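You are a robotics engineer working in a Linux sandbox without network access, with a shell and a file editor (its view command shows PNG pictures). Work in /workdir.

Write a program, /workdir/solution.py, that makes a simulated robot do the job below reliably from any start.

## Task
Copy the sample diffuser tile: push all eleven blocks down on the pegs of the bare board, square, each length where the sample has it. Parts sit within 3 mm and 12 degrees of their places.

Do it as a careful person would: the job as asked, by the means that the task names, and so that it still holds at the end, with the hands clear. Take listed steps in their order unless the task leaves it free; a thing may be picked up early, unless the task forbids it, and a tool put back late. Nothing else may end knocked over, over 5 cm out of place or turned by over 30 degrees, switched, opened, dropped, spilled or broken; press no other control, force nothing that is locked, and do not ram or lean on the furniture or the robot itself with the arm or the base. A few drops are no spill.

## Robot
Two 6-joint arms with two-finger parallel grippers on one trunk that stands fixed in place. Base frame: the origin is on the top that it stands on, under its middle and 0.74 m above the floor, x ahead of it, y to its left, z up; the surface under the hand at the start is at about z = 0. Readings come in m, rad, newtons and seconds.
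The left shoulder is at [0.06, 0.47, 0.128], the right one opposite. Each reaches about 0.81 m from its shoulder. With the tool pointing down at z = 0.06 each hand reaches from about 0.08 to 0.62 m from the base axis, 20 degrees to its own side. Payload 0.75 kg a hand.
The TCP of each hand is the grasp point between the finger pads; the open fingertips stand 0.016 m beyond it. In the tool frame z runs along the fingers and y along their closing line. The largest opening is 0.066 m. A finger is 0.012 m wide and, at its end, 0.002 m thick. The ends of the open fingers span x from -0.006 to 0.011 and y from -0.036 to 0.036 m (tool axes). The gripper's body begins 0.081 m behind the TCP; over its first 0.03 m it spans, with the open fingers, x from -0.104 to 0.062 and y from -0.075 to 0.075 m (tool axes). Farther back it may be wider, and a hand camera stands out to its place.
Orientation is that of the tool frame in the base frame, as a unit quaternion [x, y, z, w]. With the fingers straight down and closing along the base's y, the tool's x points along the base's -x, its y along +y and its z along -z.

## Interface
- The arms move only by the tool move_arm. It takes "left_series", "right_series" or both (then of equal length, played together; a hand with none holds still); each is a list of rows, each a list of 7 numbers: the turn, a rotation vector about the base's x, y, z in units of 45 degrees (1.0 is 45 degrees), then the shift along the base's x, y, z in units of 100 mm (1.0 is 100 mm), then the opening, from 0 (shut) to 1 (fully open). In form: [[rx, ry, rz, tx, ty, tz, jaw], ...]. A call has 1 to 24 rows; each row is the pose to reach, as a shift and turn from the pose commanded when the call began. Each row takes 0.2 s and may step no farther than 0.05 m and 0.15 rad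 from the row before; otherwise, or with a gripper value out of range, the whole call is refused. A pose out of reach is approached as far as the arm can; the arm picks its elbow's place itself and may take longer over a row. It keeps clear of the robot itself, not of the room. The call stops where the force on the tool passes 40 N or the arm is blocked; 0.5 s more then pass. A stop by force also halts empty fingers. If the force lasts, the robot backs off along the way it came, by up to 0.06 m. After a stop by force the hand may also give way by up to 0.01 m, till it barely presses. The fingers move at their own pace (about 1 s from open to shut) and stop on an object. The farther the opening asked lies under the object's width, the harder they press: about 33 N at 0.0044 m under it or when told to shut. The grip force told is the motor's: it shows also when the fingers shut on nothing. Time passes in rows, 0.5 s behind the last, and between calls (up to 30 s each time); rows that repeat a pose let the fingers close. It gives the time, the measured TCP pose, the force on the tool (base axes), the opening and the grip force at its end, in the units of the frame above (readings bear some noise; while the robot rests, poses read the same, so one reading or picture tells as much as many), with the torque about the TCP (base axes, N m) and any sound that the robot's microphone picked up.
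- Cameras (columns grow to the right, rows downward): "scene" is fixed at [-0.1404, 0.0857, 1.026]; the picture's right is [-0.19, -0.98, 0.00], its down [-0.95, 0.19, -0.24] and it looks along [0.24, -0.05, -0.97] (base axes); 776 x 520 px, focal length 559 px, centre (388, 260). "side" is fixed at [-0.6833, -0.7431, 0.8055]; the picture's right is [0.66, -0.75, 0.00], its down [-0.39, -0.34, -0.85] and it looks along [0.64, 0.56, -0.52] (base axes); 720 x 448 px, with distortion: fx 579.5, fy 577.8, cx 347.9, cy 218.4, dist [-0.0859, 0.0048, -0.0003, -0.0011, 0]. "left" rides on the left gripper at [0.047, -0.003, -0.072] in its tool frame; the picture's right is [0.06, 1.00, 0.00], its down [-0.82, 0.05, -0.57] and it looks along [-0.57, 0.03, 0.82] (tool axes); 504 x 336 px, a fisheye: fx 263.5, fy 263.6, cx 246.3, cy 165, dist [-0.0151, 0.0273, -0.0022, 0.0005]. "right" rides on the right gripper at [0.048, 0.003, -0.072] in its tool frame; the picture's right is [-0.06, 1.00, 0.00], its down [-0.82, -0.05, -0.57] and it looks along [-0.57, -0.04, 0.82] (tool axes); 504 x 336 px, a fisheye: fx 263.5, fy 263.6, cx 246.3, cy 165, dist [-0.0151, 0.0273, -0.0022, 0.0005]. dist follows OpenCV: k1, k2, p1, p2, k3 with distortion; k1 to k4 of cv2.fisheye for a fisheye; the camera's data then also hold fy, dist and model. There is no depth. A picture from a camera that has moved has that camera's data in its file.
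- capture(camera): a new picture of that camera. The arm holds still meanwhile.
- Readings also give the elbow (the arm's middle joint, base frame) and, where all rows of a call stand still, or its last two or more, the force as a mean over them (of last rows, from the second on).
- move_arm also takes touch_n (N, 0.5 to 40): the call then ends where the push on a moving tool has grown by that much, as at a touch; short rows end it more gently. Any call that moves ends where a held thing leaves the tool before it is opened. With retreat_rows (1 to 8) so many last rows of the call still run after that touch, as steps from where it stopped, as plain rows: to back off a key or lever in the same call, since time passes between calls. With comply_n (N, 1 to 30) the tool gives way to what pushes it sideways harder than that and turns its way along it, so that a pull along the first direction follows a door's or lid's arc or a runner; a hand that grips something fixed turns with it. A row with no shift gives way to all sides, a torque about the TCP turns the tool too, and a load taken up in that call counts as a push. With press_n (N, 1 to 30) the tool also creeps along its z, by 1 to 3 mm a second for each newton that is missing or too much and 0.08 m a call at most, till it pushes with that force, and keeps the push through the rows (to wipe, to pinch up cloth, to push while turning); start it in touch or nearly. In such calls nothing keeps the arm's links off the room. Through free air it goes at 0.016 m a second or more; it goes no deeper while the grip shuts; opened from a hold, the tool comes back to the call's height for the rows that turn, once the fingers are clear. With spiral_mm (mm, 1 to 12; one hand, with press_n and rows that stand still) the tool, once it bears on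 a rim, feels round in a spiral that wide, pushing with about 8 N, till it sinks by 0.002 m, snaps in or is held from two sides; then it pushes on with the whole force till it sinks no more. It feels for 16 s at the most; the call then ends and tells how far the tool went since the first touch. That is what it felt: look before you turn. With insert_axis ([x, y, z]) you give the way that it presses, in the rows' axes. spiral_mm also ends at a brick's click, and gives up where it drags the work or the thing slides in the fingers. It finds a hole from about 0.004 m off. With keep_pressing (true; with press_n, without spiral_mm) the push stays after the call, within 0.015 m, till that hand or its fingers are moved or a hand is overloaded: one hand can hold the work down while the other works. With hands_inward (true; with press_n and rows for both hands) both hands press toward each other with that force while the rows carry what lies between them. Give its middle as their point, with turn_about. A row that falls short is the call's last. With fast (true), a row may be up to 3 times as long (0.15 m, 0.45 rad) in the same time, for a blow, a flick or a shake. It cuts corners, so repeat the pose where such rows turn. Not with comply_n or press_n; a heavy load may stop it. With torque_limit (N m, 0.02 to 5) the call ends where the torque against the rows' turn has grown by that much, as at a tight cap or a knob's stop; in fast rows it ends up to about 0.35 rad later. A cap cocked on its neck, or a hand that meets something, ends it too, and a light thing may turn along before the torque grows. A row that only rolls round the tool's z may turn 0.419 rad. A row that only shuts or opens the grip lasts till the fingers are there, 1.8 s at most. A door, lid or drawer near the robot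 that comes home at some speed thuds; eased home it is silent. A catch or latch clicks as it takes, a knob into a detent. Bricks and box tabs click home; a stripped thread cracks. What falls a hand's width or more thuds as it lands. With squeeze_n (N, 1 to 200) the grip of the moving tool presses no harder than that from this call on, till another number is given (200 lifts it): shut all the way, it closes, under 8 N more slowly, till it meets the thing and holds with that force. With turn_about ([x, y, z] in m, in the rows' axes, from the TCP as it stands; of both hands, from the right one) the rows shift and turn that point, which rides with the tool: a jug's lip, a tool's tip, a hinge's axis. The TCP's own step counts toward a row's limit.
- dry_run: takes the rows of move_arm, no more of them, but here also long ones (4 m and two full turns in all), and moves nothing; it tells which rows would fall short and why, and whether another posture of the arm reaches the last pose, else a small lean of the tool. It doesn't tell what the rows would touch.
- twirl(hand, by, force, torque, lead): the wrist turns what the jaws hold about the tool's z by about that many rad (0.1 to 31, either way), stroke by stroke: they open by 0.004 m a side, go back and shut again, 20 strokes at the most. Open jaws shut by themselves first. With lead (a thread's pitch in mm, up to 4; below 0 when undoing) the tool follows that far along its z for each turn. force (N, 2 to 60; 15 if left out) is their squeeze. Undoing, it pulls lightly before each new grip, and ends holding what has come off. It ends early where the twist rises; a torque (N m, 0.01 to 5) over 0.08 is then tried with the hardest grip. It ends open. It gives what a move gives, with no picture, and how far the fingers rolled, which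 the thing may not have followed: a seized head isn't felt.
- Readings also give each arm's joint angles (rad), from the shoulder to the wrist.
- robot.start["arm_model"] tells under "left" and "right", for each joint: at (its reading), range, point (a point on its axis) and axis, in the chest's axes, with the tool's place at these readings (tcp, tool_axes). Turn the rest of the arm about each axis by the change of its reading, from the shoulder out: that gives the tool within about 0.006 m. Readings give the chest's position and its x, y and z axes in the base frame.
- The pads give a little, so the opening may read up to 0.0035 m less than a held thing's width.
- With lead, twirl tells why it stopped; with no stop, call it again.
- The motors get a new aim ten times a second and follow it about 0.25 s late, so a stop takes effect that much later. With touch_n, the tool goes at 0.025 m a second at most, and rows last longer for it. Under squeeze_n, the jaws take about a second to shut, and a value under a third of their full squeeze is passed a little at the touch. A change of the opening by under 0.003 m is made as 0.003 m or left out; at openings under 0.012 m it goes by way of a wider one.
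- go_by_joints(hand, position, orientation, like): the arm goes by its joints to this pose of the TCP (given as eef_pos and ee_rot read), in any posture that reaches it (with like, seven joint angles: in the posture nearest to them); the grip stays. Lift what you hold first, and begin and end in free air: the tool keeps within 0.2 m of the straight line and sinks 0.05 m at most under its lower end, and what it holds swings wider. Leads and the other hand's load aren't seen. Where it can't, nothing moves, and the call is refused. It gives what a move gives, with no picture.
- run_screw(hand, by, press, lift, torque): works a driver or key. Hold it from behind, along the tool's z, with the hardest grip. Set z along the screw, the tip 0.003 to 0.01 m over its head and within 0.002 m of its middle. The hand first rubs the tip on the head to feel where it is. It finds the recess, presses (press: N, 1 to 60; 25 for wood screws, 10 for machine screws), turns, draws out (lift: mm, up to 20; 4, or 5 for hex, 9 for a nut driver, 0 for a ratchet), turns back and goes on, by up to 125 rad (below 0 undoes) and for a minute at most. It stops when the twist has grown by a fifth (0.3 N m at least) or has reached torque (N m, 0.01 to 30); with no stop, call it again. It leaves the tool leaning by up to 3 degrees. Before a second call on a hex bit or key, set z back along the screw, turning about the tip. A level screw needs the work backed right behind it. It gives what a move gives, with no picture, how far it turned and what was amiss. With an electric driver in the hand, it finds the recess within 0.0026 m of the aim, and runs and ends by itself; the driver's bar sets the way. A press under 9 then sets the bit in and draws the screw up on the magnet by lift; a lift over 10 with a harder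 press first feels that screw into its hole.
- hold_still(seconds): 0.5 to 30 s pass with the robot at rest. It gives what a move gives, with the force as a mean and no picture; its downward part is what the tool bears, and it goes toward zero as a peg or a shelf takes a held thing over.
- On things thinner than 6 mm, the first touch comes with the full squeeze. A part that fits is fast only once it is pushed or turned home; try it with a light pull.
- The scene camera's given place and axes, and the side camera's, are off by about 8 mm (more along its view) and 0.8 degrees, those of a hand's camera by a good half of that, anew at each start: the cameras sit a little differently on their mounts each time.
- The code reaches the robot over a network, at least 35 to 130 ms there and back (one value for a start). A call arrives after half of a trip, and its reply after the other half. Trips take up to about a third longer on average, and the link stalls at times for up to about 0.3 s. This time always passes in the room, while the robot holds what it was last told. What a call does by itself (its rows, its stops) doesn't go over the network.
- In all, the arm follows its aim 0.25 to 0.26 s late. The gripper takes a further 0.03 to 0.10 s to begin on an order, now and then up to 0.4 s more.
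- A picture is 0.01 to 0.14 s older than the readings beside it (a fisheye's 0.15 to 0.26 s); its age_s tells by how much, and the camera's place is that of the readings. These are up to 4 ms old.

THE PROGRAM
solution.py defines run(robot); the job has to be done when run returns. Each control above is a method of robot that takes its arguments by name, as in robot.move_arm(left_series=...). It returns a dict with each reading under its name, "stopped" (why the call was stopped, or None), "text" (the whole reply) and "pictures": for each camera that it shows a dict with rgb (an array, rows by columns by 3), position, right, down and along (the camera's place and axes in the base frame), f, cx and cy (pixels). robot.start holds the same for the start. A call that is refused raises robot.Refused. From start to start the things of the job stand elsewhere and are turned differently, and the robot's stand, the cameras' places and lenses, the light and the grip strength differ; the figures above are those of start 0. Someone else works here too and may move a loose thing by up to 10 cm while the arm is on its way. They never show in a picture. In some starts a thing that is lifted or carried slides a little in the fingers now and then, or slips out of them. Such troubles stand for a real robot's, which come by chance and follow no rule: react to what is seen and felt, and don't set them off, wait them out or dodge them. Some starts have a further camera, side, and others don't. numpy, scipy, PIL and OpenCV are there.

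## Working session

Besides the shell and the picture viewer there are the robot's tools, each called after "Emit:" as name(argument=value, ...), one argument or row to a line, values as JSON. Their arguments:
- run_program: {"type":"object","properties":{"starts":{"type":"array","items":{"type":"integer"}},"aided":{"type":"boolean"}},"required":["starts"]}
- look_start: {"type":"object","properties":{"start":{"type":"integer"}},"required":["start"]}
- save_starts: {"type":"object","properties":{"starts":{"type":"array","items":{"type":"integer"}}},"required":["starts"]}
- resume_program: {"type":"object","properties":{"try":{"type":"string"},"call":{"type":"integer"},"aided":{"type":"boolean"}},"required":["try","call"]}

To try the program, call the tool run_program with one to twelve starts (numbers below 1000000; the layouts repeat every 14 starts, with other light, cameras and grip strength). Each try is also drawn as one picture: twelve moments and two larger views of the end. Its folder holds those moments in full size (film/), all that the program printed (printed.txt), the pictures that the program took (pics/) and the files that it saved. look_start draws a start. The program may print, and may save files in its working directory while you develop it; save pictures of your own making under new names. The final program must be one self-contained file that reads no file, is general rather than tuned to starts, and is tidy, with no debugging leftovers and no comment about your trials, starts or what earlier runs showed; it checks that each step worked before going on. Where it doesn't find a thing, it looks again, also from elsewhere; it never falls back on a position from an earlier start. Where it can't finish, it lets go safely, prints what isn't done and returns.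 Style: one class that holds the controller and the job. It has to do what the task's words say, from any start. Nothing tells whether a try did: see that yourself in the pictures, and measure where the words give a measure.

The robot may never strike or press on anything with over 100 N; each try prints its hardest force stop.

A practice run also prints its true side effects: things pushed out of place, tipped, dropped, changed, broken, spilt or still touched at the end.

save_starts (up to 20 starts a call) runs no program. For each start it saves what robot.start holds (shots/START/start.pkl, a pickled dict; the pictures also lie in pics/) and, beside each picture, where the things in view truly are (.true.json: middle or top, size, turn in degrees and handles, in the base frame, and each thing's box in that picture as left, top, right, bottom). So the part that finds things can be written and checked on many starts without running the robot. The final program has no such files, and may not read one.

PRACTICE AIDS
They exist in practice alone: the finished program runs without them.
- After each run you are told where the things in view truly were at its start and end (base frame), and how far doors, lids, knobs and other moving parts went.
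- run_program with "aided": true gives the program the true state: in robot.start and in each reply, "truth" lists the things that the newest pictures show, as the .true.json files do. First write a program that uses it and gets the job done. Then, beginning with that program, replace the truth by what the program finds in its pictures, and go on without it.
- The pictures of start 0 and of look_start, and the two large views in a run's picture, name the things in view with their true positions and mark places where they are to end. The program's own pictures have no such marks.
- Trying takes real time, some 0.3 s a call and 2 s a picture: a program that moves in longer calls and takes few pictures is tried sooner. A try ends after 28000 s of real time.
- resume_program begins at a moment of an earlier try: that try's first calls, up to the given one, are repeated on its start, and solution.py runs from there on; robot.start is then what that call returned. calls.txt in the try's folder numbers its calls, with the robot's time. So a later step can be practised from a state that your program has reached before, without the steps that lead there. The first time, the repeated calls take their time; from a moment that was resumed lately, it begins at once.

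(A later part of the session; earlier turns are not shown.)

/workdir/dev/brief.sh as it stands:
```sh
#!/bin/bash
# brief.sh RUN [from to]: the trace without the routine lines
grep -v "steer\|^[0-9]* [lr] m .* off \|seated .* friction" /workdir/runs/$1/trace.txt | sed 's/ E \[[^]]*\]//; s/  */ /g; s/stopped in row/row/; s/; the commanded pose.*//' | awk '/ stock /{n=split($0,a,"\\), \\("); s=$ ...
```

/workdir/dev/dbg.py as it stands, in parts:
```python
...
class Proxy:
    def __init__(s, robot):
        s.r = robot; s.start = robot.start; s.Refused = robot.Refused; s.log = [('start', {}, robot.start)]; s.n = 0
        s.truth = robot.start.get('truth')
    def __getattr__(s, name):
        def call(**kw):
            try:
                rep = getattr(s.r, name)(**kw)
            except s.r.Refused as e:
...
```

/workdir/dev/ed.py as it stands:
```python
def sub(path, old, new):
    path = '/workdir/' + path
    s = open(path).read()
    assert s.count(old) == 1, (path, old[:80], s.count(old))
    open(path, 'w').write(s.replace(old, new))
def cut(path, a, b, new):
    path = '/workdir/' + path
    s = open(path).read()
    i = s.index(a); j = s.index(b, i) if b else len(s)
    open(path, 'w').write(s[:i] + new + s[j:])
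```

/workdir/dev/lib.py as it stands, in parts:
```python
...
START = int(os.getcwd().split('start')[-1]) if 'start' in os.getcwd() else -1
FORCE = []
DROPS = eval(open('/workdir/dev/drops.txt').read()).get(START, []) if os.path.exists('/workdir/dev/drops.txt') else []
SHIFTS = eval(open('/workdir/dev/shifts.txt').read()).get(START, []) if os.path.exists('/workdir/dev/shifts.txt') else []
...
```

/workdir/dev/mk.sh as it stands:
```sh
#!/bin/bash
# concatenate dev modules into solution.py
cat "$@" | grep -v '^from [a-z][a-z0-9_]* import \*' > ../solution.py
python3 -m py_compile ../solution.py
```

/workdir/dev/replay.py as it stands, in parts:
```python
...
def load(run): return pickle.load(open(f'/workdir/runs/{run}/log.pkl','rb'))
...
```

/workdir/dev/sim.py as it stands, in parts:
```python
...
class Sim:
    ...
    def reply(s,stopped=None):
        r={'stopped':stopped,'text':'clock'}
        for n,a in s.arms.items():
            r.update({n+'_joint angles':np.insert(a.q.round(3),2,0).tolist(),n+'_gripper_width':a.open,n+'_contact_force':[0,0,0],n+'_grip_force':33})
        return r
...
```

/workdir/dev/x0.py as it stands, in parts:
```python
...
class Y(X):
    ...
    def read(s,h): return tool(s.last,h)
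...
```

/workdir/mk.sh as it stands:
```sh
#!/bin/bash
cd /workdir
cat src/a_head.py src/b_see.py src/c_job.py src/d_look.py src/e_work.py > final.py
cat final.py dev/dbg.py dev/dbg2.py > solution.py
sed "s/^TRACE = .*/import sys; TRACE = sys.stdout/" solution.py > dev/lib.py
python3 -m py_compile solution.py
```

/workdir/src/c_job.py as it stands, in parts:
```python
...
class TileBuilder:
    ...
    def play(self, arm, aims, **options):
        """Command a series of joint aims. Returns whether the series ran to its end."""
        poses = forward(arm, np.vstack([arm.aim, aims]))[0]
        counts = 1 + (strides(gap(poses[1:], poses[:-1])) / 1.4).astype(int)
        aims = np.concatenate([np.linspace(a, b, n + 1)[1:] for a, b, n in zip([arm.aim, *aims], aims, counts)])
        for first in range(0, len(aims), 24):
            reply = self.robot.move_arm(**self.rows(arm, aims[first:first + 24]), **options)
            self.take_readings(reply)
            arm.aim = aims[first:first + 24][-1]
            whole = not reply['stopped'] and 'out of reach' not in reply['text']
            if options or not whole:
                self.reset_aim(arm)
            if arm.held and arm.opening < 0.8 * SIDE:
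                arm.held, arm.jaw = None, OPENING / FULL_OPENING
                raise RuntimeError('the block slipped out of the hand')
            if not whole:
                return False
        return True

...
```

Emit:
run_program(
  starts=[21,2],
)

```text
start 21: the program ran to its end; ended at 382 s after 355 calls; force stops 0; side effects: none; picture: runs/034_start21/film.png
truly, at the start (base frame, m): pegged diffuser board middle [0.175, -0.04, 0.015], turned -102.0 degrees; medium diffuser block middle [0.009, 0.102, 0.028], turned -98.0 degrees; short diffuser block middle [-0.026, -0.327, 0.015], turned -134.0 degrees; long diffuser block middle [0.172, -0.209, 0.04], turned -89.0 degrees; short diffuser block middle [0.124, 0.311, 0.015], turned -70.0 degrees; short diffuser block middle [0.31, -0.287, 0.015], turned -74.0 degrees; extra long diffuser block middle [0.15, 0.118, 0.053], turned -127.0 degrees; long diffuser block middle [0.108, 0.188, 0.04], turned -107.0 degrees; long diffuser block middle [0.034, -0.196, 0.04], turned -93.0 degrees; short diffuser block middle [0.305, 0.222, 0.015], turned -74.0 degrees; extra long diffuser block middle [0.241, -0.26, 0.053], turned -59.0 degrees; medium diffuser block middle [0.12, -0.266, 0.028], turned -83.0 degrees; sample diffuser tile middle [0.417, 0.072, 0.062], turned -58.0 degrees; sample sign middle [0.453, -0.326, 0.107], turned -99.0 degrees; offcuts carton middle [0.5, 0.408, 0.06], turned -86.0 degrees
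truly, at the end (base frame, m): pegged diffuser board middle [0.175, -0.032, 0.015], turned -102.0 degrees; medium diffuser block middle [0.149, 0.032, 0.046], turned 168.0 degrees; short diffuser block middle [0.125, -0.08, 0.033], turned 77.0 degrees; long diffuser block middle [0.162, -0.088, 0.058], turned 167.0 degrees; short diffuser block middle [0.141, -0.006, 0.033], turned -12.0 degrees; short diffuser block middle [0.187, 0.023, 0.033], turned 168.0 degrees; extra long diffuser block middle [0.179, -0.014, 0.071], turned 168.0 degrees; long diffuser block middle [0.224, 0.015, 0.058], turned 168.0 degrees; long diffuser block middle [0.133, -0.043, 0.058], turned -102.0 degrees; short diffuser block middle [0.215, -0.022, 0.033], turned -103.0 degrees; extra long diffuser block middle [0.207, -0.059, 0.071], turned -13.0 degrees; medium diffuser block middle [0.199, -0.097, 0.046], turned 78.0 degrees; sample sign middle [0.453, -0.326, 0.107], turned -99.0 degrees; offcuts carton middle [0.5, 0.408, 0.06], turned -86.0 degrees

start 2: the program ran to its end; ended at 659 s after 590 calls; force stops 0; side effects: none; picture: runs/034_start2/film.png
truly, at the start (base frame, m): pegged diffuser board middle [0.158, 0.051, 0.015], turned -74.0 degrees; medium diffuser block middle [0.027, 0.12, 0.028], turned -117.0 degrees; short diffuser block middle [0.078, -0.257, 0.015], turned -95.0 degrees; long diffuser block middle [0.123, -0.137, 0.04], turned -109.0 degrees; short diffuser block middle [0.113, 0.313, 0.015], turned -129.0 degrees; short diffuser block middle [0.145, -0.23, 0.015], turned -96.0 degrees; extra long diffuser block middle [0.127, 0.243, 0.053], turned -65.0 degrees; long diffuser block middle [0.239, 0.234, 0.04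], turned -72.0 degrees; long diffuser block middle [-0.021, -0.17, 0.04], turned -73.0 degrees; short diffuser block middle [0.313, 0.28, 0.015], turned -72.0 degrees; extra long diffuser block middle [0.191, -0.133, 0.053], turned -81.0 degrees; medium diffuser block middle [0.163, -0.301, 0.028], turned -83.0 degrees; sample sign middle [0.49, -0.141, 0.107], turned -103.0 degrees; sample diffuser tile middle [0.377, 0.121, 0.062], turned -101.0 degrees; offcuts carton middle [0.5, 0.458, 0.06], turned -86.0 degrees
truly, at the end (base frame, m): pegged diffuser board middle [0.159, 0.051, 0.015], turned -75.0 degrees; medium diffuser block middle [0.108, 0.097, 0.046], turned -165.0 degrees; short diffuser block middle [0.118, 0.06, 0.033], turned 15.0 degrees; long diffuser block middle [0.128, 0.023, 0.058], turned -75.0 degrees; short diffuser block middle [0.191, 0.079, 0.033], turned 106.0 degrees; short diffuser block middle [0.137, -0.014, 0.033], turned 15.0 degrees; extra long diffuser block middle [0.155, 0.069, 0.071], turned -165.0 degrees; long diffuser block middle [0.181, 0.116, 0.058], turned 15.0 degrees; long diffuser block middle [0.174, -0.004, 0.058], turned -165.0 degrees; short diffuser block middle [0.145, 0.106, 0.033], turned 15.0 degrees; extra long diffuser block middle [0.201, 0.042, 0.071], turned 15.0 degrees; medium diffuser block middle [0.211, 0.005, 0.046], turned 105.0 degrees; offcuts carton middle [0.5, 0.458, 0.06], turned -86.0 degrees; sample diffuser tile middle [0.377, 0.121, 0.062], turned -101.0 degrees
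Trouble: the board is not where it was
Trouble: the left arm was stopped on its way
Trouble: the left arm was stopped on its way
Trouble: the left arm was stopped on its way
Trouble: the orange block is not as it was
Trouble: the board is not where it was
Trouble: the board is not where it was
```

```bash
cd /workdir; dev/brief.sh 034_start2 | grep -v "dry_run" | sed -n '/move left beige \[12/,/gripped/p' | cut -c1-150 | head -40; grep -l "was stopped" runs/0[23]*/trace.txt
```

```text
== move left beige [122.13 312.77] cell 1 cost 10.9 pitch 0 tip 0 0.4s
114 l m 0.97/291 b0.00 pick err [ 5.39 -1.18 69.14 0.33 0.82 1.44] seen 1.00 hole 0.00 F [0. 0. 2.] 0.1s
116 l m 0.91/293 b0.00 pick err [-0.07 0.64 30.25 0.02 0.23 0.12] seen 1.00 hole -0.00 F [0. 0. 1.] 0.1s
117 move_arm ["left hand out of reach, approached as far as the arm can: row 2 (row 2: the arm would meet the robot's body; short by 0.008 m and 0.0 r
Trouble: the left arm was stopped on its way
122 stock 8: 'be', 122, 313, 15)]
== move left beige [121.7 313.06] cell 1 cost 13.9 pitch 0 tip 0 0.3s
126 l m 0.98/269 b0.00 pick err [-0.88 1.37 68.79 0.84 -0.23 0.64] seen 1.00 hole 0.00 F [ 0. -0. 1.] 0.1s
128 l m 0.94/295 b0.00 pick err [-0.34 0.24 29.16 0.11 -0.37 -0.27] seen 0.99 hole -0.00 F [0. 0. 0.] 0.1s
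129 move_arm ["left hand out of reach, approached as far as the arm can: row 1 (row 1: the arm would meet the robot's body; short by 0.009 m and 0.0 r
Trouble: the left arm was stopped on its way
134 stock 8: 'be', 121, 313, 15)]
== move left beige [121.31 312.73] cell 1 cost 16.9 pitch 0 tip 0 0.3s
138 l m 0.95/280 b0.00 pick err [ 0.36 0.44 68.4 -0.35 0.12 0.16] seen 1.00 hole 0.00 F [0. 0. 2.] 0.1s
140 l m 0.93/297 b0.00 pick err [ 0.5 0.45 30.44 0.14 0.22 0.18] seen 1.00 hole 0.01 F [-1. -0. 1.] 0.1s
141 move_arm ["left hand out of reach, approached as far as the arm can: row 2 (row 2: the arm would meet the robot's body; short by 0.009 m and 0.0 r
Trouble: the left arm was stopped on its way
146 stock 8: 'be', 121, 313, 15)]
== move left brown [136.51 243.02] cell None cost 0.1 pitch 0 tip 0 21.3s
 target [300. 330. 0.] axis [0. 0. 1.]
240 l m 0.94/615 b0.94 pick err [-4.21 4.73 67.83 -0.2 -0.08 0.6 ] seen 0.98 hole -0.01 F [ 1. -1. 1.] 0.1s
242 l m 0.96/576 b0.97 pick err [ 0.52 -0.15 29.78 0.15 0.03 0.31] seen 0.95 hole -0.00 F [ 0. -1. 1.] 0.1s
244 l m 0.94/554 b0.95 pick err [-0.16 1.42 -0.2 -0.14 0.05 -0.38] seen 0.91 hole -0.04 F [ 1. -0. 1.] 0.1s
245 gripped 0.035 29.5
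== move left beige [121.99 312.56] cell 1 cost 5.6 pitch 24 tip 0 0.5s
257 l m 1.00/100 b0.00 pick err [ 1.71 -1.86 69. 0.4 -0.21 -0.85] seen 1.00 hole 0.01 F [ 2. -0. -0.] 0.1s
259 l m 0.99/157 b0.00 pick err [ 0.47 -0.83 30.79 -0.28 -0.44 -0.51] seen 0.99 hole -0.00 F [-1. -0. 0.] 0.1s
261 l m 0.98/192 b0.00 pick err [-0.5 0.49 -0.05 -0.38 -0.26 0.43] seen 0.98 hole 0.00 F [ 0. -1. 1.] 0.1s
262 gripped 0.0354 30.1
runs/021_start3/trace.txt
runs/021_start4/trace.txt
runs/021_start5/trace.txt
runs/023_start2/trace.txt
runs/023_start7/trace.txt
runs/024_start23/trace.txt
runs/025_start30/trace.txt
runs/025_start33/trace.txt
runs/026_start42/trace.txt
runs/028_start22/trace.txt
runs/031_start2/trace.txt
runs/031_start7/trace.txt
runs/032_start2/trace.txt
runs/032_start3/trace.txt
runs/032_start4/trace.txt
runs/034_start2/trace.txt
```

Emit:
resume_program(
  try="033_start21",
  call=21,
)

```text
start 21: the program crashed; ended at 45 s after 0 calls; force stops 0; side effects: none; picture: runs/035_start21/film.png
truly, at the start (base frame, m): pegged diffuser board middle [0.175, -0.04, 0.015], turned -102.0 degrees; medium diffuser block middle [0.009, 0.102, 0.028], turned -98.0 degrees; short diffuser block middle [-0.026, -0.327, 0.015], turned -134.0 degrees; long diffuser block middle [0.172, -0.209, 0.04], turned -89.0 degrees; short diffuser block middle [0.124, 0.311, 0.015], turned -70.0 degrees; short diffuser block middle [0.31, -0.287, 0.015], turned -74.0 degrees; extra long diffuser block middle [0.15, 0.118, 0.053], turned -127.0 degrees; long diffuser block middle [0.108, 0.188, 0.04], turned -107.0 degrees; long diffuser block middle [0.034, -0.196, 0.04], turned -93.0 degrees; short diffuser block middle [0.305, 0.222, 0.015], turned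 -74.0 degrees; extra long diffuser block middle [0.241, -0.26, 0.053], turned -59.0 degrees; medium diffuser block middle [0.12, -0.266, 0.028], turned -83.0 degrees; sample diffuser tile middle [0.417, 0.072, 0.062], turned -58.0 degrees; sample sign middle [0.453, -0.326, 0.107], turned -99.0 degrees; offcuts carton middle [0.5, 0.408, 0.06], turned -86.0 degrees
truly, at the end (base frame, m): pegged diffuser board middle [0.175, -0.04, 0.015], turned -102.0 degrees; medium diffuser block middle [0.009, 0.102, 0.028], turned -98.0 degrees; short diffuser block middle [-0.026, -0.327, 0.015], turned -134.0 degrees; long diffuser block middle [0.172, -0.209, 0.04], turned -89.0 degrees; short diffuser block middle [0.124, 0.311, 0.015], turned -70.0 degrees; short diffuser block middle [0.31, -0.287, 0.015], turned -74.0 degrees; extra long diffuser block middle [0.15, 0.118, 0.053], turned -127.0 degrees; long diffuser block middle [0.108, 0.188, 0.04], turned -107.0 degrees; long diffuser block middle [0.034, -0.196, 0.04], turned -93.0 degrees; short diffuser block middle [0.394, 0.269, 0.015], turned -77.0 degrees; extra long diffuser block middle [0.241, -0.26, 0.053], turned -59.0 degrees; medium diffuser block middle [0.12, -0.266, 0.028], turned -83.0 degrees; sample sign middle [0.453, -0.326, 0.107], turned -99.0 degrees; offcuts carton middle [0.5, 0.408, 0.06], turned -86.0 degrees
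Traceback (most recent call last):
  File "solution.py", line 1750, in run
    r = Proxy(robot); j = Dev(r)
                          ~~~^^^
  File "solution.py", line 763, in __init__
    self.arms = [self.make_arm('left', 1), self.make_arm('right', -1)]
                 ~~~~~~~~~~~~~^^^^^^^^^^^
  File "solution.py", line 775, in make_arm
    mount = invert(home) @ camera_pose(start['pictures'][name])
                                       ~~~~~~~~~~~~~~~~~^^^^^^
KeyError: 'left'
```

```bash
cd /workdir; cat > tmp/e.py <<'EOF'
import sys; sys.path.insert(0,'/workdir/dev')
from ed import *
sub('src/c_job.py', '''            whole = not reply['stopped'] and 'out of reach' not in reply['text']
''', '''            short = 'out of reach' in reply['text']
            whole = not (short or reply['stopped'])
            arm.tried += arm.tried[-1:] * (2 * short)
''')
sub('dev/dbg.py', '''        s.truth = robot.start.get('truth')
''', '''        s.truth = robot.start.get('truth')
        if len(robot.start.get('pictures') or {}) < 3:
            first = pickle.load(open('/workdir/shots/%d/start.pkl' % START, 'rb'))
            s.start = {**first, **{k: v for k, v in robot.start.items() if k not in ('pictures', 'arm_model')}}; s.log[0] = ('start', {}, s.start)
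''')
EOF
python3 tmp/e.py && ./mk.sh; sed -n 15,24p runs/033_start21/calls.txt | cut -c1-120
```

```text
15 34.0 s capture
16 36.3 s dry_run
17 39.9 s move_arm
18 39.9 s capture
19 41.6 s move_arm
20 45.0 s move_arm
21 45.0 s capture
22 50.2 s move_arm
23 50.2 s capture
24 61.5 s move_arm
```

Emit:
resume_program(
  try="033_start21",
  call=20,
)

```text
start 21: the program ran to its end; ended at 488 s after 400 calls; force stops 0; side effects: none; picture: runs/036_start21/film.png
truly, at the start (base frame, m): pegged diffuser board middle [0.175, -0.04, 0.015], turned -102.0 degrees; medium diffuser block middle [0.009, 0.102, 0.028], turned -98.0 degrees; short diffuser block middle [-0.026, -0.327, 0.015], turned -134.0 degrees; long diffuser block middle [0.172, -0.209, 0.04], turned -89.0 degrees; short diffuser block middle [0.124, 0.311, 0.015], turned -70.0 degrees; short diffuser block middle [0.31, -0.287, 0.015], turned -74.0 degrees; extra long diffuser block middle [0.15, 0.118, 0.053], turned -127.0 degrees; long diffuser block middle [0.108, 0.188, 0.04], turned -107.0 degrees; long diffuser block middle [0.034, -0.196, 0.04], turned -93.0 degrees; short diffuser block middle [0.305, 0.222, 0.015], turned -74.0 degrees; extra long diffuser block middle [0.241, -0.26, 0.053], turned -59.0 degrees; medium diffuser block middle [0.12, -0.266, 0.028], turned -83.0 degrees; sample diffuser tile middle [0.417, 0.072, 0.062], turned -58.0 degrees; sample sign middle [0.453, -0.326, 0.107], turned -99.0 degrees; offcuts carton middle [0.5, 0.408, 0.06], turned -86.0 degrees
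truly, at the end (base frame, m): pegged diffuser board middle [0.178, -0.033, 0.015], turned -101.0 degrees; medium diffuser block middle [0.151, 0.031, 0.046], turned 168.0 degrees; short diffuser block middle [0.129, -0.081, 0.033], turned 78.0 degrees; long diffuser block middle [0.166, -0.089, 0.058], turned 168.0 degrees; short diffuser block middle [0.188, 0.023, 0.033], turned -101.0 degrees; short diffuser block middle [0.219, -0.021, 0.033], turned 168.0 degrees; extra long diffuser block middle [0.182, -0.015, 0.071], turned 169.0 degrees; long diffuser block middle [0.226, 0.015, 0.058], turned 169.0 degrees; long diffuser block middle [0.137, -0.044, 0.058], turned -101.0 degrees; short diffuser block middle [0.145, -0.007, 0.033], turned -11.0 degrees; extra long diffuser block middle [0.211, -0.059, 0.071], turned -12.0 degrees; medium diffuser block middle [0.204, -0.097, 0.046], turned 78.0 degrees; sample sign middle [0.453, -0.326, 0.107], turned -99.0 degrees; offcuts carton middle [0.5, 0.408, 0.06], turned -86.0 degrees
Trouble: the block slipped out of the hand
```

```bash
cd /workdir && ./mk.sh && cp final.py solution.py && wc -l solution.py && awk 'length>120' solution.py | wc -l && python -c "import ast;ast.parse(open('solution.py').read())" && ls
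```

```text
1611 solution.py
0
__pycache__
dev
final.py
mk.sh
pics
runs
shots
solution.py
src
src_v1
src_v2
src_v3
src_v4
src_v5
start0
tmp
```

```bash
cd /workdir && sed -n 1,420p final.py
```

```text
"""Copy the sample diffuser tile: seat all eleven blocks on the pegs of the bare board.

The program keeps a map of the table. Each picture is fitted to that map by the edges of the blocks and
the board, which gives the true place of the hand and of the block that it holds. Blocks are seated from
short to long, so that the fingers always stay above the neighbours.
"""
import itertools
from types import SimpleNamespace as Record

import cv2
import numpy as np
from scipy.ndimage import maximum_filter1d
from scipy.optimize import linear_sum_assignment
from scipy.spatial.transform import Rotation

# The kit, in metres. A block's frame lies in the middle of its drilled end, with z along its length.
SIDE = 0.036
LENGTH = {'beige': 0.030, 'orange': 0.055, 'teal': 0.080, 'brown': 0.105}
PLATE = (0.138, 0.176, 0.018)
PEG_HEIGHT, PEG_RADIUS = 0.012, 0.0038
CELLS = np.array([(0.038 * i, 0.038 * j, PLATE[2]) for i in (1, 0, -1) for j in (1.5, 0.5, -0.5, -1.5)])
TABLE = ((-0.09, 0.58), (-0.55, 0.55))
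CARTON = (0.16, 0.24, 0.12)
SIGN_STEPS = ((0.0, 0.16, 0.07), (0.017, 0.126, 0.14), (0.027, 0.066, 0.213))  # middle, depth, height
SIGN_WIDTH = 0.22
SIGN_FACE, SIGN_MIDDLE = np.array([(0.70, 0, 1.10), (0, 1.32, 0)]), (-0.026, 0, 0.10)  # where it shows the cells

# Colours relative to the table: chroma (log R/G, log G/B) from and to, its spread, log brightness range.
PAINT = (('table', (-0.01, -0.03), (0.02, 0.03), 0.045, (-0.9, 0.5)),
         ('dark', (-0.02, -0.03), (0.07, 0.09), 0.07, (-4.0, -0.9)),
         ('beige', (0.06, 0.15), (0.13, 0.28), 0.045, (-1.0, 0.7)),
         ('beige', (0.13, 0.28), (0.22, 0.44), 0.045, (-1.6, -0.1)),
         ('orange', (0.21, 0.40), (0.35, 0.60), 0.055, (-0.2, 0.4)),
         ('orange', (0.35, 0.58), (0.65, 0.95), 0.08, (-1.8, 0.2)),
         ('brown', (0.24, 0.17), (0.46, 0.36), 0.05, (-2.4, -0.3)),
         ('teal', (-0.35, 0.01), (-1.2, 0.08), 0.09, (-2.2, 0.3)))
BLENDS = {'card': ['beige', 'orange'], 'kit': list(LENGTH)}
MISTAKEN = {'beige': ['orange', 'brown', 'glare'], 'orange': ['beige', 'brown', 'glare'],
            'brown': ['orange', 'beige', 'dark'], 'teal': ['dark']}  # what a paint can pass for in shade or glare

# The robot. FINGER is the outline of one shut finger as the hand camera sees it, in the tool frame.
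JOINTS = [0, 1, 3, 4, 5, 6]
FINGERTIP, PAD = 0.016, 0.010  # how far beyond the TCP the fingers end, and where they bear
GRIP_DEPTH = 0.014  # how far below a block's top they bear
FULL_OPENING, OPENING = 0.066, 0.057
FINGER = 1e-3 * np.array([(-31.6, -7.1, -60), (-5, 0, 16), (5, 0, 16), (5, -1.3, 16), (14, -21.8, -30),
                          (21, -22, -42), (21, -90, -42), (-10, -90, -90), (-40, -9.3, -84)])
SAG = 1e-3 * np.array([0, -18, -3, 0, 0, 0])  # first guess of the aim that each joint needs to stay put (rad)
PLAY = 1e-3 * np.array([4, 12, 8.5, 1.5, 2.5, 4])  # and of its friction lag
SCATTER = 1e-3 * np.array([1.2, 2.5, 3, 1.5, 3, 2])  # how far from its aim a joint comes to rest
MISREADING = np.repeat([0.035, 0.005], [6, 3])  # how far off the joints (rad) and the arm's place (m) may be
# Ways to hold a block: the hand's lean from its length toward the camera (degrees), and the cost of that.
ALONG = ((0, 0), (12, 1), (24, 2.5), (-12, 2.5), (-24, 5), (36, 6))
ASLANT = ((55, 0), (65, 0.5), (45, 0.5), (75, 1.5), (-35, 2), (-45, 3))
STEEP = ((48, 7), (60, 8), (-36, 7), (-48, 8))
ACROSS = tuple((side * (90 + lean), abs(lean) / 15) for side in (1, -1) for lean in range(-30, 31, 15))
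# Looser holds, to free a block: how far the pads stop short, and a sideways lean that tips the block up.
LOOSER = ((0, 0), (0.005, 0), (0.01, 0), (0.015, 0), (0.007, -12), (0.007, 12), (0.007, -24), (0.007, 24))
CLEARANCE, SLIDE = 0.022, 0.014  # room left under a travelling hand, and more under a block that may slide
SHOULDER_RADIUS = 0.085
# Places to look from, for the left hand, each with its yaw and its lean ahead (degrees).
AHEAD = ((0.29, 0.35, 0.33), 0, 24)
STATIONS = (((0.15, 0.08, 0.21), -70, 0), ((0.06, 0.29, 0.24), -90, 0), ((0.2, 0.3, 0.24), -60, 0),
            ((0.22, 0.2, 0.24), 150, 0), ((0.2, 0.3, 0.24), 20, 0), AHEAD)
REST = np.array([0.25, 0.47, 0.27])
DOWN = np.diag([-1.0, 1.0, -1.0, 1.0])
UP = np.array([0.0, 0.0, 1.0])
DEGREE = np.pi / 180
QUARTERS = np.array([np.linalg.matrix_power([[0, -1, 0, 0], [1, 0, 0, 0], [0, 0, 1, 0], [0, 0, 0, 1]], n)
                     for n in range(4)])


# ---------------------------------------------------------------------------------------------- geometry

def pose(position=(0, 0, 0), rotation=(0, 0, 0)):
    """A 4x4 pose (or a stack of them) from a position and a rotation vector."""
    position, rotation = np.broadcast_arrays(np.asarray(position, float), np.asarray(rotation, float))
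    T = np.tile(np.eye(4), position.shape[:-1] + (1, 1))
    T[..., :3, :3] = Rotation.from_rotvec(np.array(rotation).reshape(-1, 3)).as_matrix().reshape(T[..., :3, :3].shape)
    T[..., :3, 3] = position
    return T


def frame(axes, position):
    """The pose whose x, y and z axes are nearest to the given ones."""
    u, _, v = np.linalg.svd(np.transpose(axes))
    T = pose(position)
    T[:3, :3] = u @ v
    return T


def on_table(x, y, yaw):
    return pose((x, y, 0), yaw * UP)


def raised(T, height):
    return pose(height * UP) @ T


def invert(T):
    return np.linalg.inv(T)


def apply(T, points):
    return np.asarray(points) @ np.swapaxes(T[..., :3, :3], -1, -2) + T[..., None, :3, 3]


def gap(A, B):
    """The shift and the turn, along the base's axes, that take pose B to pose A."""
    turn = Rotation.from_matrix(A[..., :3, :3] @ np.swapaxes(B[..., :3, :3], -1, -2)).as_rotvec()
    return np.concatenate([A[..., :3, 3] - B[..., :3, 3], turn], -1)


def shifted(T, change, pivot=None):
    """Pose T after a shift and a turn about the pivot (its own origin if none is given)."""
    pivot = T[..., :3, 3] if pivot is None else pivot
    return pose(pivot + change[..., :3], change[..., 3:]) @ pose(-pivot) @ T


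def strides(changes):
    """The lengths of shifts and turns, in steps of 3 cm or 0.1 rad."""
    return np.maximum(np.linalg.norm(changes[:, :3], axis=1) / 0.03, np.linalg.norm(changes[:, 3:], axis=1) / 0.1)


def in_steps(poses):
    """Poses along the line through the given ones, a step apart at most; the first is left out."""
    changes = gap(poses[1:], poses[:-1])
    marks = np.r_[0, np.cumsum(strides(changes) + 1e-9)]
    places = np.interp(np.linspace(0, marks[-1], int(marks[-1]) + 2)[1:], marks, np.arange(len(poses)))
    index = np.minimum(places.astype(int), len(changes) - 1)
    return shifted(poses[index], changes[index] * (places - index)[:, None])


def yaw_of(T):
    return np.arctan2(T[1, 0], T[0, 0])


def wrapped(angle, period=np.pi / 2):
    return (angle + period / 2) % period - period / 2


def grid(*axes):
    return np.stack(np.meshgrid(*axes, indexing='ij'), -1)


def box(kind, size, T):
    """A body: a box that stands on its frame. The tag makes bodies compare by identity."""
    half = np.array([size[0] / 2, size[1] / 2, 0])
    return Record(tag=object(), kind=kind, T=T, low=-half, high=half + size[2] * UP, pegs=[], seen=0,
                  inverted=False, doubtful=True, tumbled=False, hole_unknown=False)


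def block(kind, T):
    return box(kind, (SIDE, SIDE, LENGTH[kind]), T)


def corners(body):
    """The corners of a body, and of two cuts across its length."""
    return apply(body.T, grid(*map(np.linspace, body.low, body.high, (2, 2, 4))).reshape(-1, 3))


def middle(body):
    return corners(body).mean(0)


def standing(body):
    return body.T[2, 2] > 0.7


def laid(kind):
    """The pose of a block that lies along x, about the origin."""
    return pose((-LENGTH[kind] / 2, 0, SIDE / 2), (0, np.pi / 2, 0))


def other_end(body):
    """The frame that a block would have if its other end were the drilled one."""
    return body.T @ pose(LENGTH[body.kind] * UP, (np.pi, 0, 0))


def unrolled(body):
    """A block's pose as the shutting fingers will find it: they roll one that lies on an edge toward flat."""
    roll = 0 if standing(body) else wrapped(np.arctan2(body.T[2, 0], body.T[2, 1]))
    return body.T @ pose(rotation=-np.clip(roll, -0.45, 0.45) * UP)


def settle(body, T):
    """Note where a block has come to rest. Unless it stands on its head, its frame is in its drilled end."""
    body.T = T
    if body.inverted and not standing(body):
        body.T, body.inverted = other_end(body), False


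def hits(body, eye, rays):
    """How far along each ray it meets the body; infinite where it misses."""
    R = body.T[:3, :3]
    origin, direction = (eye - body.T[:3, 3]) @ R, rays @ R + 1e-12
    a, b = (body.low - origin) / direction, (body.high - origin) / direction
    enter, leave = np.minimum(a, b).max(-1), np.maximum(a, b).min(-1)
    return np.where((enter < leave) & (enter > 0), enter, np.inf)


# -------------------------------------------------------------------------------------------- kinematics

def forward(arm, q):
    """Tool poses and Jacobians for a stack of joint angles."""
    T = pose(np.zeros((len(q), 3)))
    points, axes = [], []
    for point, axis, angle in zip(arm.points, arm.axes, (q - arm.at).T):
        points.append(apply(T, [point])[:, 0])
        axes.append(T[:, :3, :3] @ axis)
        T = T @ pose(point, angle[:, None] * axis) @ pose(-point)
    T = T @ arm.home
    columns = [np.c_[np.cross(axis, T[:, :3, 3] - point), axis] for point, axis in zip(points, axes)]
    return T, np.stack(columns, -1)


def corrected(arm, q, error):
    """The tool's pose and Jacobian when the joints, and then the arm's place, are off by these errors."""
    (T,), (J,) = forward(arm, (q + error[:6])[None])
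    return pose(error[6:]) @ T, J


def inverse(arm, poses, seed=None, spare=0.15):
    """Joint angles for a stack of tool poses, and which poses are in reach with so many rad to spare."""
    if seed is None:
        out, rest = poses[:, :2, 3] - arm.points[0, :2], arm.home[:2, 3] - arm.points[0, :2]
        swing = wrapped(np.arctan2(out[:, 1], out[:, 0]) - np.arctan2(rest[1], rest[0]), 2 * np.pi)
        q = np.tile([0.0, 0.2, 1.3, 0.0, 1.6, 0.0], (len(poses), 1))
        q[:, 0] = arm.at[0] + swing * arm.axes[0, 2]
        T, J = forward(arm, q)
        q[:, 5] = gap(poses, T)[:, 5] * J[:, 5, 5]
    else:
        q = np.broadcast_to(seed, (len(poses), 6)).copy()
    for _ in range(16):
        T, J = forward(arm, q)
        error = gap(poses, T)
        if np.abs(error).max() < 1e-6:
            break
        Jt = np.swapaxes(J, 1, 2)
        step = np.linalg.solve(Jt @ J + 1e-6 * np.eye(6), Jt @ error[..., None])[..., 0]
        q += step / np.maximum(1, np.abs(step).max(1, keepdims=True) / 0.4)
        q[:, 2] = np.maximum(q[:, 2], arm.limits[2, 0])
    if seed is None:
        q[:, 5] = wrapped(q[:, 5], 2 * np.pi)
    within = np.minimum(q - arm.limits[:, 0], arm.limits[:, 1] - q).min(1) > spare
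    return q, within & (np.abs(error).max(1) < 1e-4)


def drawn_in(arm, poses, distance):
    """A stack of poses, moved level toward the arm's shoulder."""
    inward = (arm.points[0] - poses[:, :3, 3]) * (1, 1, 0)
    return pose(distance * inward / np.linalg.norm(inward, axis=1, keepdims=True)) @ poses


def rest_pose(arm):
    return pose(REST * (1, arm.side, 1)) @ DOWN


def gripper_points(opening):
    """Points on the undersides of the fingers, the camera and the gripper's body, in the tool frame."""
    points = []
    for back in np.linspace(0, 0.07, 8):
        for x, y in itertools.product((-0.005 - 0.36 * back, 0.005 + 0.24 * back), (0, 0.002 + 0.42 * back)):
            points += [(x, side * (opening / 2 + min(y, 0.025)), FINGERTIP - back) for side in (-1, 1)]
    layers = [-0.081, -0.111]
    rail = grid(np.linspace(-0.035, 0.035, 4), [-0.075, -0.055, 0.055, 0.075], layers)
    bracket = grid(np.linspace(-0.104, 0.062, 8), np.linspace(-0.04, 0.04, 4), layers)
    camera = grid([0.035, 0.06], [-0.015, 0.015], [-0.062])
    wrist = grid(*[np.linspace(-0.04, 0.04, 4)] * 2, np.arange(-0.135, -0.24, -0.025))
    wrist = wrist[np.abs(wrist[..., :2]).max(-1) > 0.03]
    return np.concatenate([points] + [part.reshape(-1, 3) for part in (rail, bracket, camera, wrist)])


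def holds_on(kind, leans):
    """Sets of four tool poses, in a block's frame, that grip it with these leans, and the cost of each set.

    The pads bear near the top or, from the side, also at the middle or the foot.
    """
    heights, ways = [LENGTH[kind] - GRIP_DEPTH], []
    if leans == ACROSS and LENGTH[kind] > SIDE:
        heights = [LENGTH[kind] / 2, *heights, GRIP_DEPTH]
    for (pitch, cost), height in itertools.product(leans, heights):
        T = pose(height * UP) @ DOWN @ pose(rotation=(0, -pitch * DEGREE, 0)) @ pose(-PAD * UP)
        ways.append((QUARTERS @ T, cost + 40 * abs(height - heights[0])))
    return map(np.array, zip(*ways))


def between_pads(grip):
    """The nearest pose in the tool frame at which two sides of a block lie flat on the pads."""
    side = grip[:3, np.abs(grip[1, :2]).argmax()]
    T = shifted(grip, np.r_[0, 0, 0, np.cross(side, (0, np.sign(side[1]), 0))], PAD * UP)
    T[1, 3] = 0
    return T


def room(arm, poses, points):
    """How far, at each tool pose, points keep from the robot's leaning mast and from the arm's shoulder."""
    x, y, z = np.moveaxis(apply(poses, points), -1, 0)
    mast = np.minimum(np.hypot(x + 0.17 * z, y) - 0.013, np.maximum(np.hypot(x, y) - 0.038, z - 0.096))
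    shoulder = np.hypot(x - arm.points[0, 0], y - arm.points[0, 1])[..., points[:, 0] > -0.06] - SHOULDER_RADIUS
    return np.minimum(mast.min(-1), shoulder.min(-1))


def relief(bodies, margin):
    """A function that tells how high the bodies stand within the margin of any points."""
    origin, cell = np.array([-0.3, -0.7]), 0.002
    heights = np.zeros((700, 550), np.float32)
    pegs = [box('beige', (2 * PEG_RADIUS, 2 * PEG_RADIUS, PEG_HEIGHT), body.T @ pose(CELLS[peg]))
            for body in bodies for peg in body.pegs]
    for points in sorted(map(corners, bodies + pegs), key=lambda points: points[:, 2].max()):
        hull = cv2.convexHull(np.int32(np.round(16 * (points[:, :2] - origin) / cell)))
        cv2.fillConvexPoly(heights, hull, points[:, 2].max(), shift=4)
    width = 2 * int(margin / cell) + 1
    heights = cv2.dilate(heights, cv2.getStructuringElement(cv2.MORPH_ELLIPSE, (width, width)))

    def height_at(points):
        index = np.clip(np.round((points[..., :2] - origin) / cell).astype(int), 0, (549, 699))
        return heights[index[..., 1], index[..., 0]]
    return height_at


def vacant(points, bodies, margin):
    """Which points lie over the table, farther than the margin from all the bodies."""
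    low, high = np.transpose(TABLE)
    return ((points[..., :2] > low) & (points[..., :2] < high)).all(-1) & (relief(bodies, margin)(points) == 0)


# ---------------------------------------------------------------------------------------------- pictures

def camera_pose(picture):
    return frame([picture['right'], picture['down'], picture['along']], picture['position'])


def project(picture, points):
    """Pixels of points given in the camera's frame; far outside the picture for those behind it."""
    depth = np.maximum(points[..., 2:], 1e-4)
    flat = points[..., :2] / depth
    radius = np.linalg.norm(flat, axis=-1, keepdims=True) + 1e-12
    if picture.get('model') == 'fisheye':
        angle = np.arctan(radius)
        flat = flat / radius * angle * np.polyval([*picture['dist'][::-1], 1], angle ** 2)
    elif picture.get('dist') is not None:
        k1, k2, _, _, k3 = picture['dist']
        flat = flat * np.polyval([k3, k2, k1, 1], np.minimum(radius, 1.2) ** 2)
    return flat * (picture['f'], picture.get('fy', picture['f'])) + (picture['cx'], picture['cy'])


def pixels(view, points):
    return project(view.picture, (points - view.T[:3, 3]) @ view.T[:3, :3])


def in_sight(view, points, bodies):
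    """Which points the bodies don't hide from the camera."""
    eye = view.T[:3, 3]
    return np.min([hits(body, eye, points - eye) for body in bodies], 0) > 0.995


def sample(image, spots):
    """Interpolated values of an image at any array of pixels."""
    flat = np.clip(spots, -10, 1e4).astype(np.float32).reshape(-1, 2)
    rows = np.concatenate([flat, np.zeros((512 - len(flat) % 512, 2), np.float32)]).reshape(-1, 512, 2)
    values = cv2.remap(image, rows, None, cv2.INTER_LINEAR, borderMode=cv2.BORDER_CONSTANT)
    return values.reshape(-1, *image.shape[2:])[:len(flat)].reshape(spots.shape[:-1] + image.shape[2:])


def make_view(picture, T, white=None):
    """A picture with the camera's pose and, for each paint, how likely each pixel is to show it."""
    rgb = picture['rgb'].astype(np.float32)
    view = Record(picture=picture, T=T, rgb=cv2.GaussianBlur(rgb, (0, 0), 0.6), clear=np.ones_like(rgb[..., 0]))
    view.clear[:3] = view.clear[-3:] = view.clear[:, :3] = view.clear[:, -3:] = 0
    soft = cv2.GaussianBlur(rgb, (0, 0), 0.9)
    colour = np.log(soft + 5) @ np.float32([[1, 0, 1 / 3], [-1, 1, 1 / 3], [0, -1, 1 / 3]])
    spots = pixels(view, grid(np.arange(-0.06, 0.56, 0.005), np.arange(-0.5, 0.5, 0.005), [0.0]))
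    view.white = table_colour(sample(colour, spots)[sample(view.clear, spots) > 0.5], white)
    colour -= view.white

    # Overexposed wood has lost part of its chroma; give it back.
    burnt = np.clip((soft - 232) / 12, 0, 1) * np.clip(colour[..., 1:2] / 0.04 - 1, 0, 1)
    colour[..., 1] += burnt[..., 1] * np.maximum(0.2 - colour[..., 1], 0)
    colour[..., 0] += burnt[..., 0] * np.maximum(0.5 * colour[..., 1] - colour[..., 0], 0)

    red, yellow, light = cv2.split(colour)
    likeness = {}
    for kind, (r0, y0), (r1, y1), spread, bounds in PAINT:
        along = ((red - r0) * (r1 - r0) + (yellow - y0) * (y1 - y0)) / ((r1 - r0) ** 2 + (y1 - y0) ** 2)
        along = np.clip(along, 0, 1)
        miss = ((red - r0 - along * (r1 - r0)) ** 2 + (yellow - y0 - along * (y1 - y0)) ** 2) / spread ** 2
        miss = 1 + (miss + ((light - np.clip(light, *bounds)) / 0.15) ** 2) / 4
        likeness[kind] = np.maximum(likeness.get(kind, 0), 1 / (miss * miss * miss))
    total = sum(likeness.values()) + 0.03
    view.paint = {kind: value / total for kind, value in likeness.items()}
    view.paint['glare'] = np.clip((soft[..., 0] - 232) / 12, 0, 1)
    return view


def table_colour(colours, known):
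    """The commonest nearly grey colour; once that is known, only its brightness is taken anew."""
    if known is not None:
        alike = (np.hypot(*(colours - known)[:, :2].T) < 0.04) & (np.abs(colours[:, 2] - known[2]) < 0.6)
        return np.float32([*known[:2], np.median(colours[alike, 2])]) if alike.sum() > 100 else known
    colours = colours[colours[:, 2] > np.percentile(colours[:, 2], 90) - 0.8]
    counts, edges, _ = np.histogram2d(colours[:, 0], colours[:, 1], 40, [[-0.25, 0.25]] * 2)
    peak = np.unravel_index(cv2.GaussianBlur(counts, (0, 0), 1.2).argmax(), counts.shape)
    return np.median(colours[np.hypot(*(colours[:, :2] - edges[list(peak)] - 0.006).T) < 0.035], 0)


def cover(view, polygon):
    """Leave a polygon of the picture, and a few pixels round it, out of account."""
    mask = cv2.fillPoly(np.zeros(view.clear.shape, np.uint8), [np.int32(np.round(polygon))], 1)
    free = 1 - cv2.dilate(mask, np.ones((7, 7)))
    view.clear = view.clear * free
    view.paint = {kind: value * free for kind, value in view.paint.items()}


def finger_line(opening, side, places):
    """Points along a finger's outline; whole numbers among the places are its corners."""
    points = np.stack([np.interp(places, np.arange(len(FINGER)), column) for column in FINGER.T], 1)
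    return (points - (0, opening / 2, 0)) * (1, side, 1)
```

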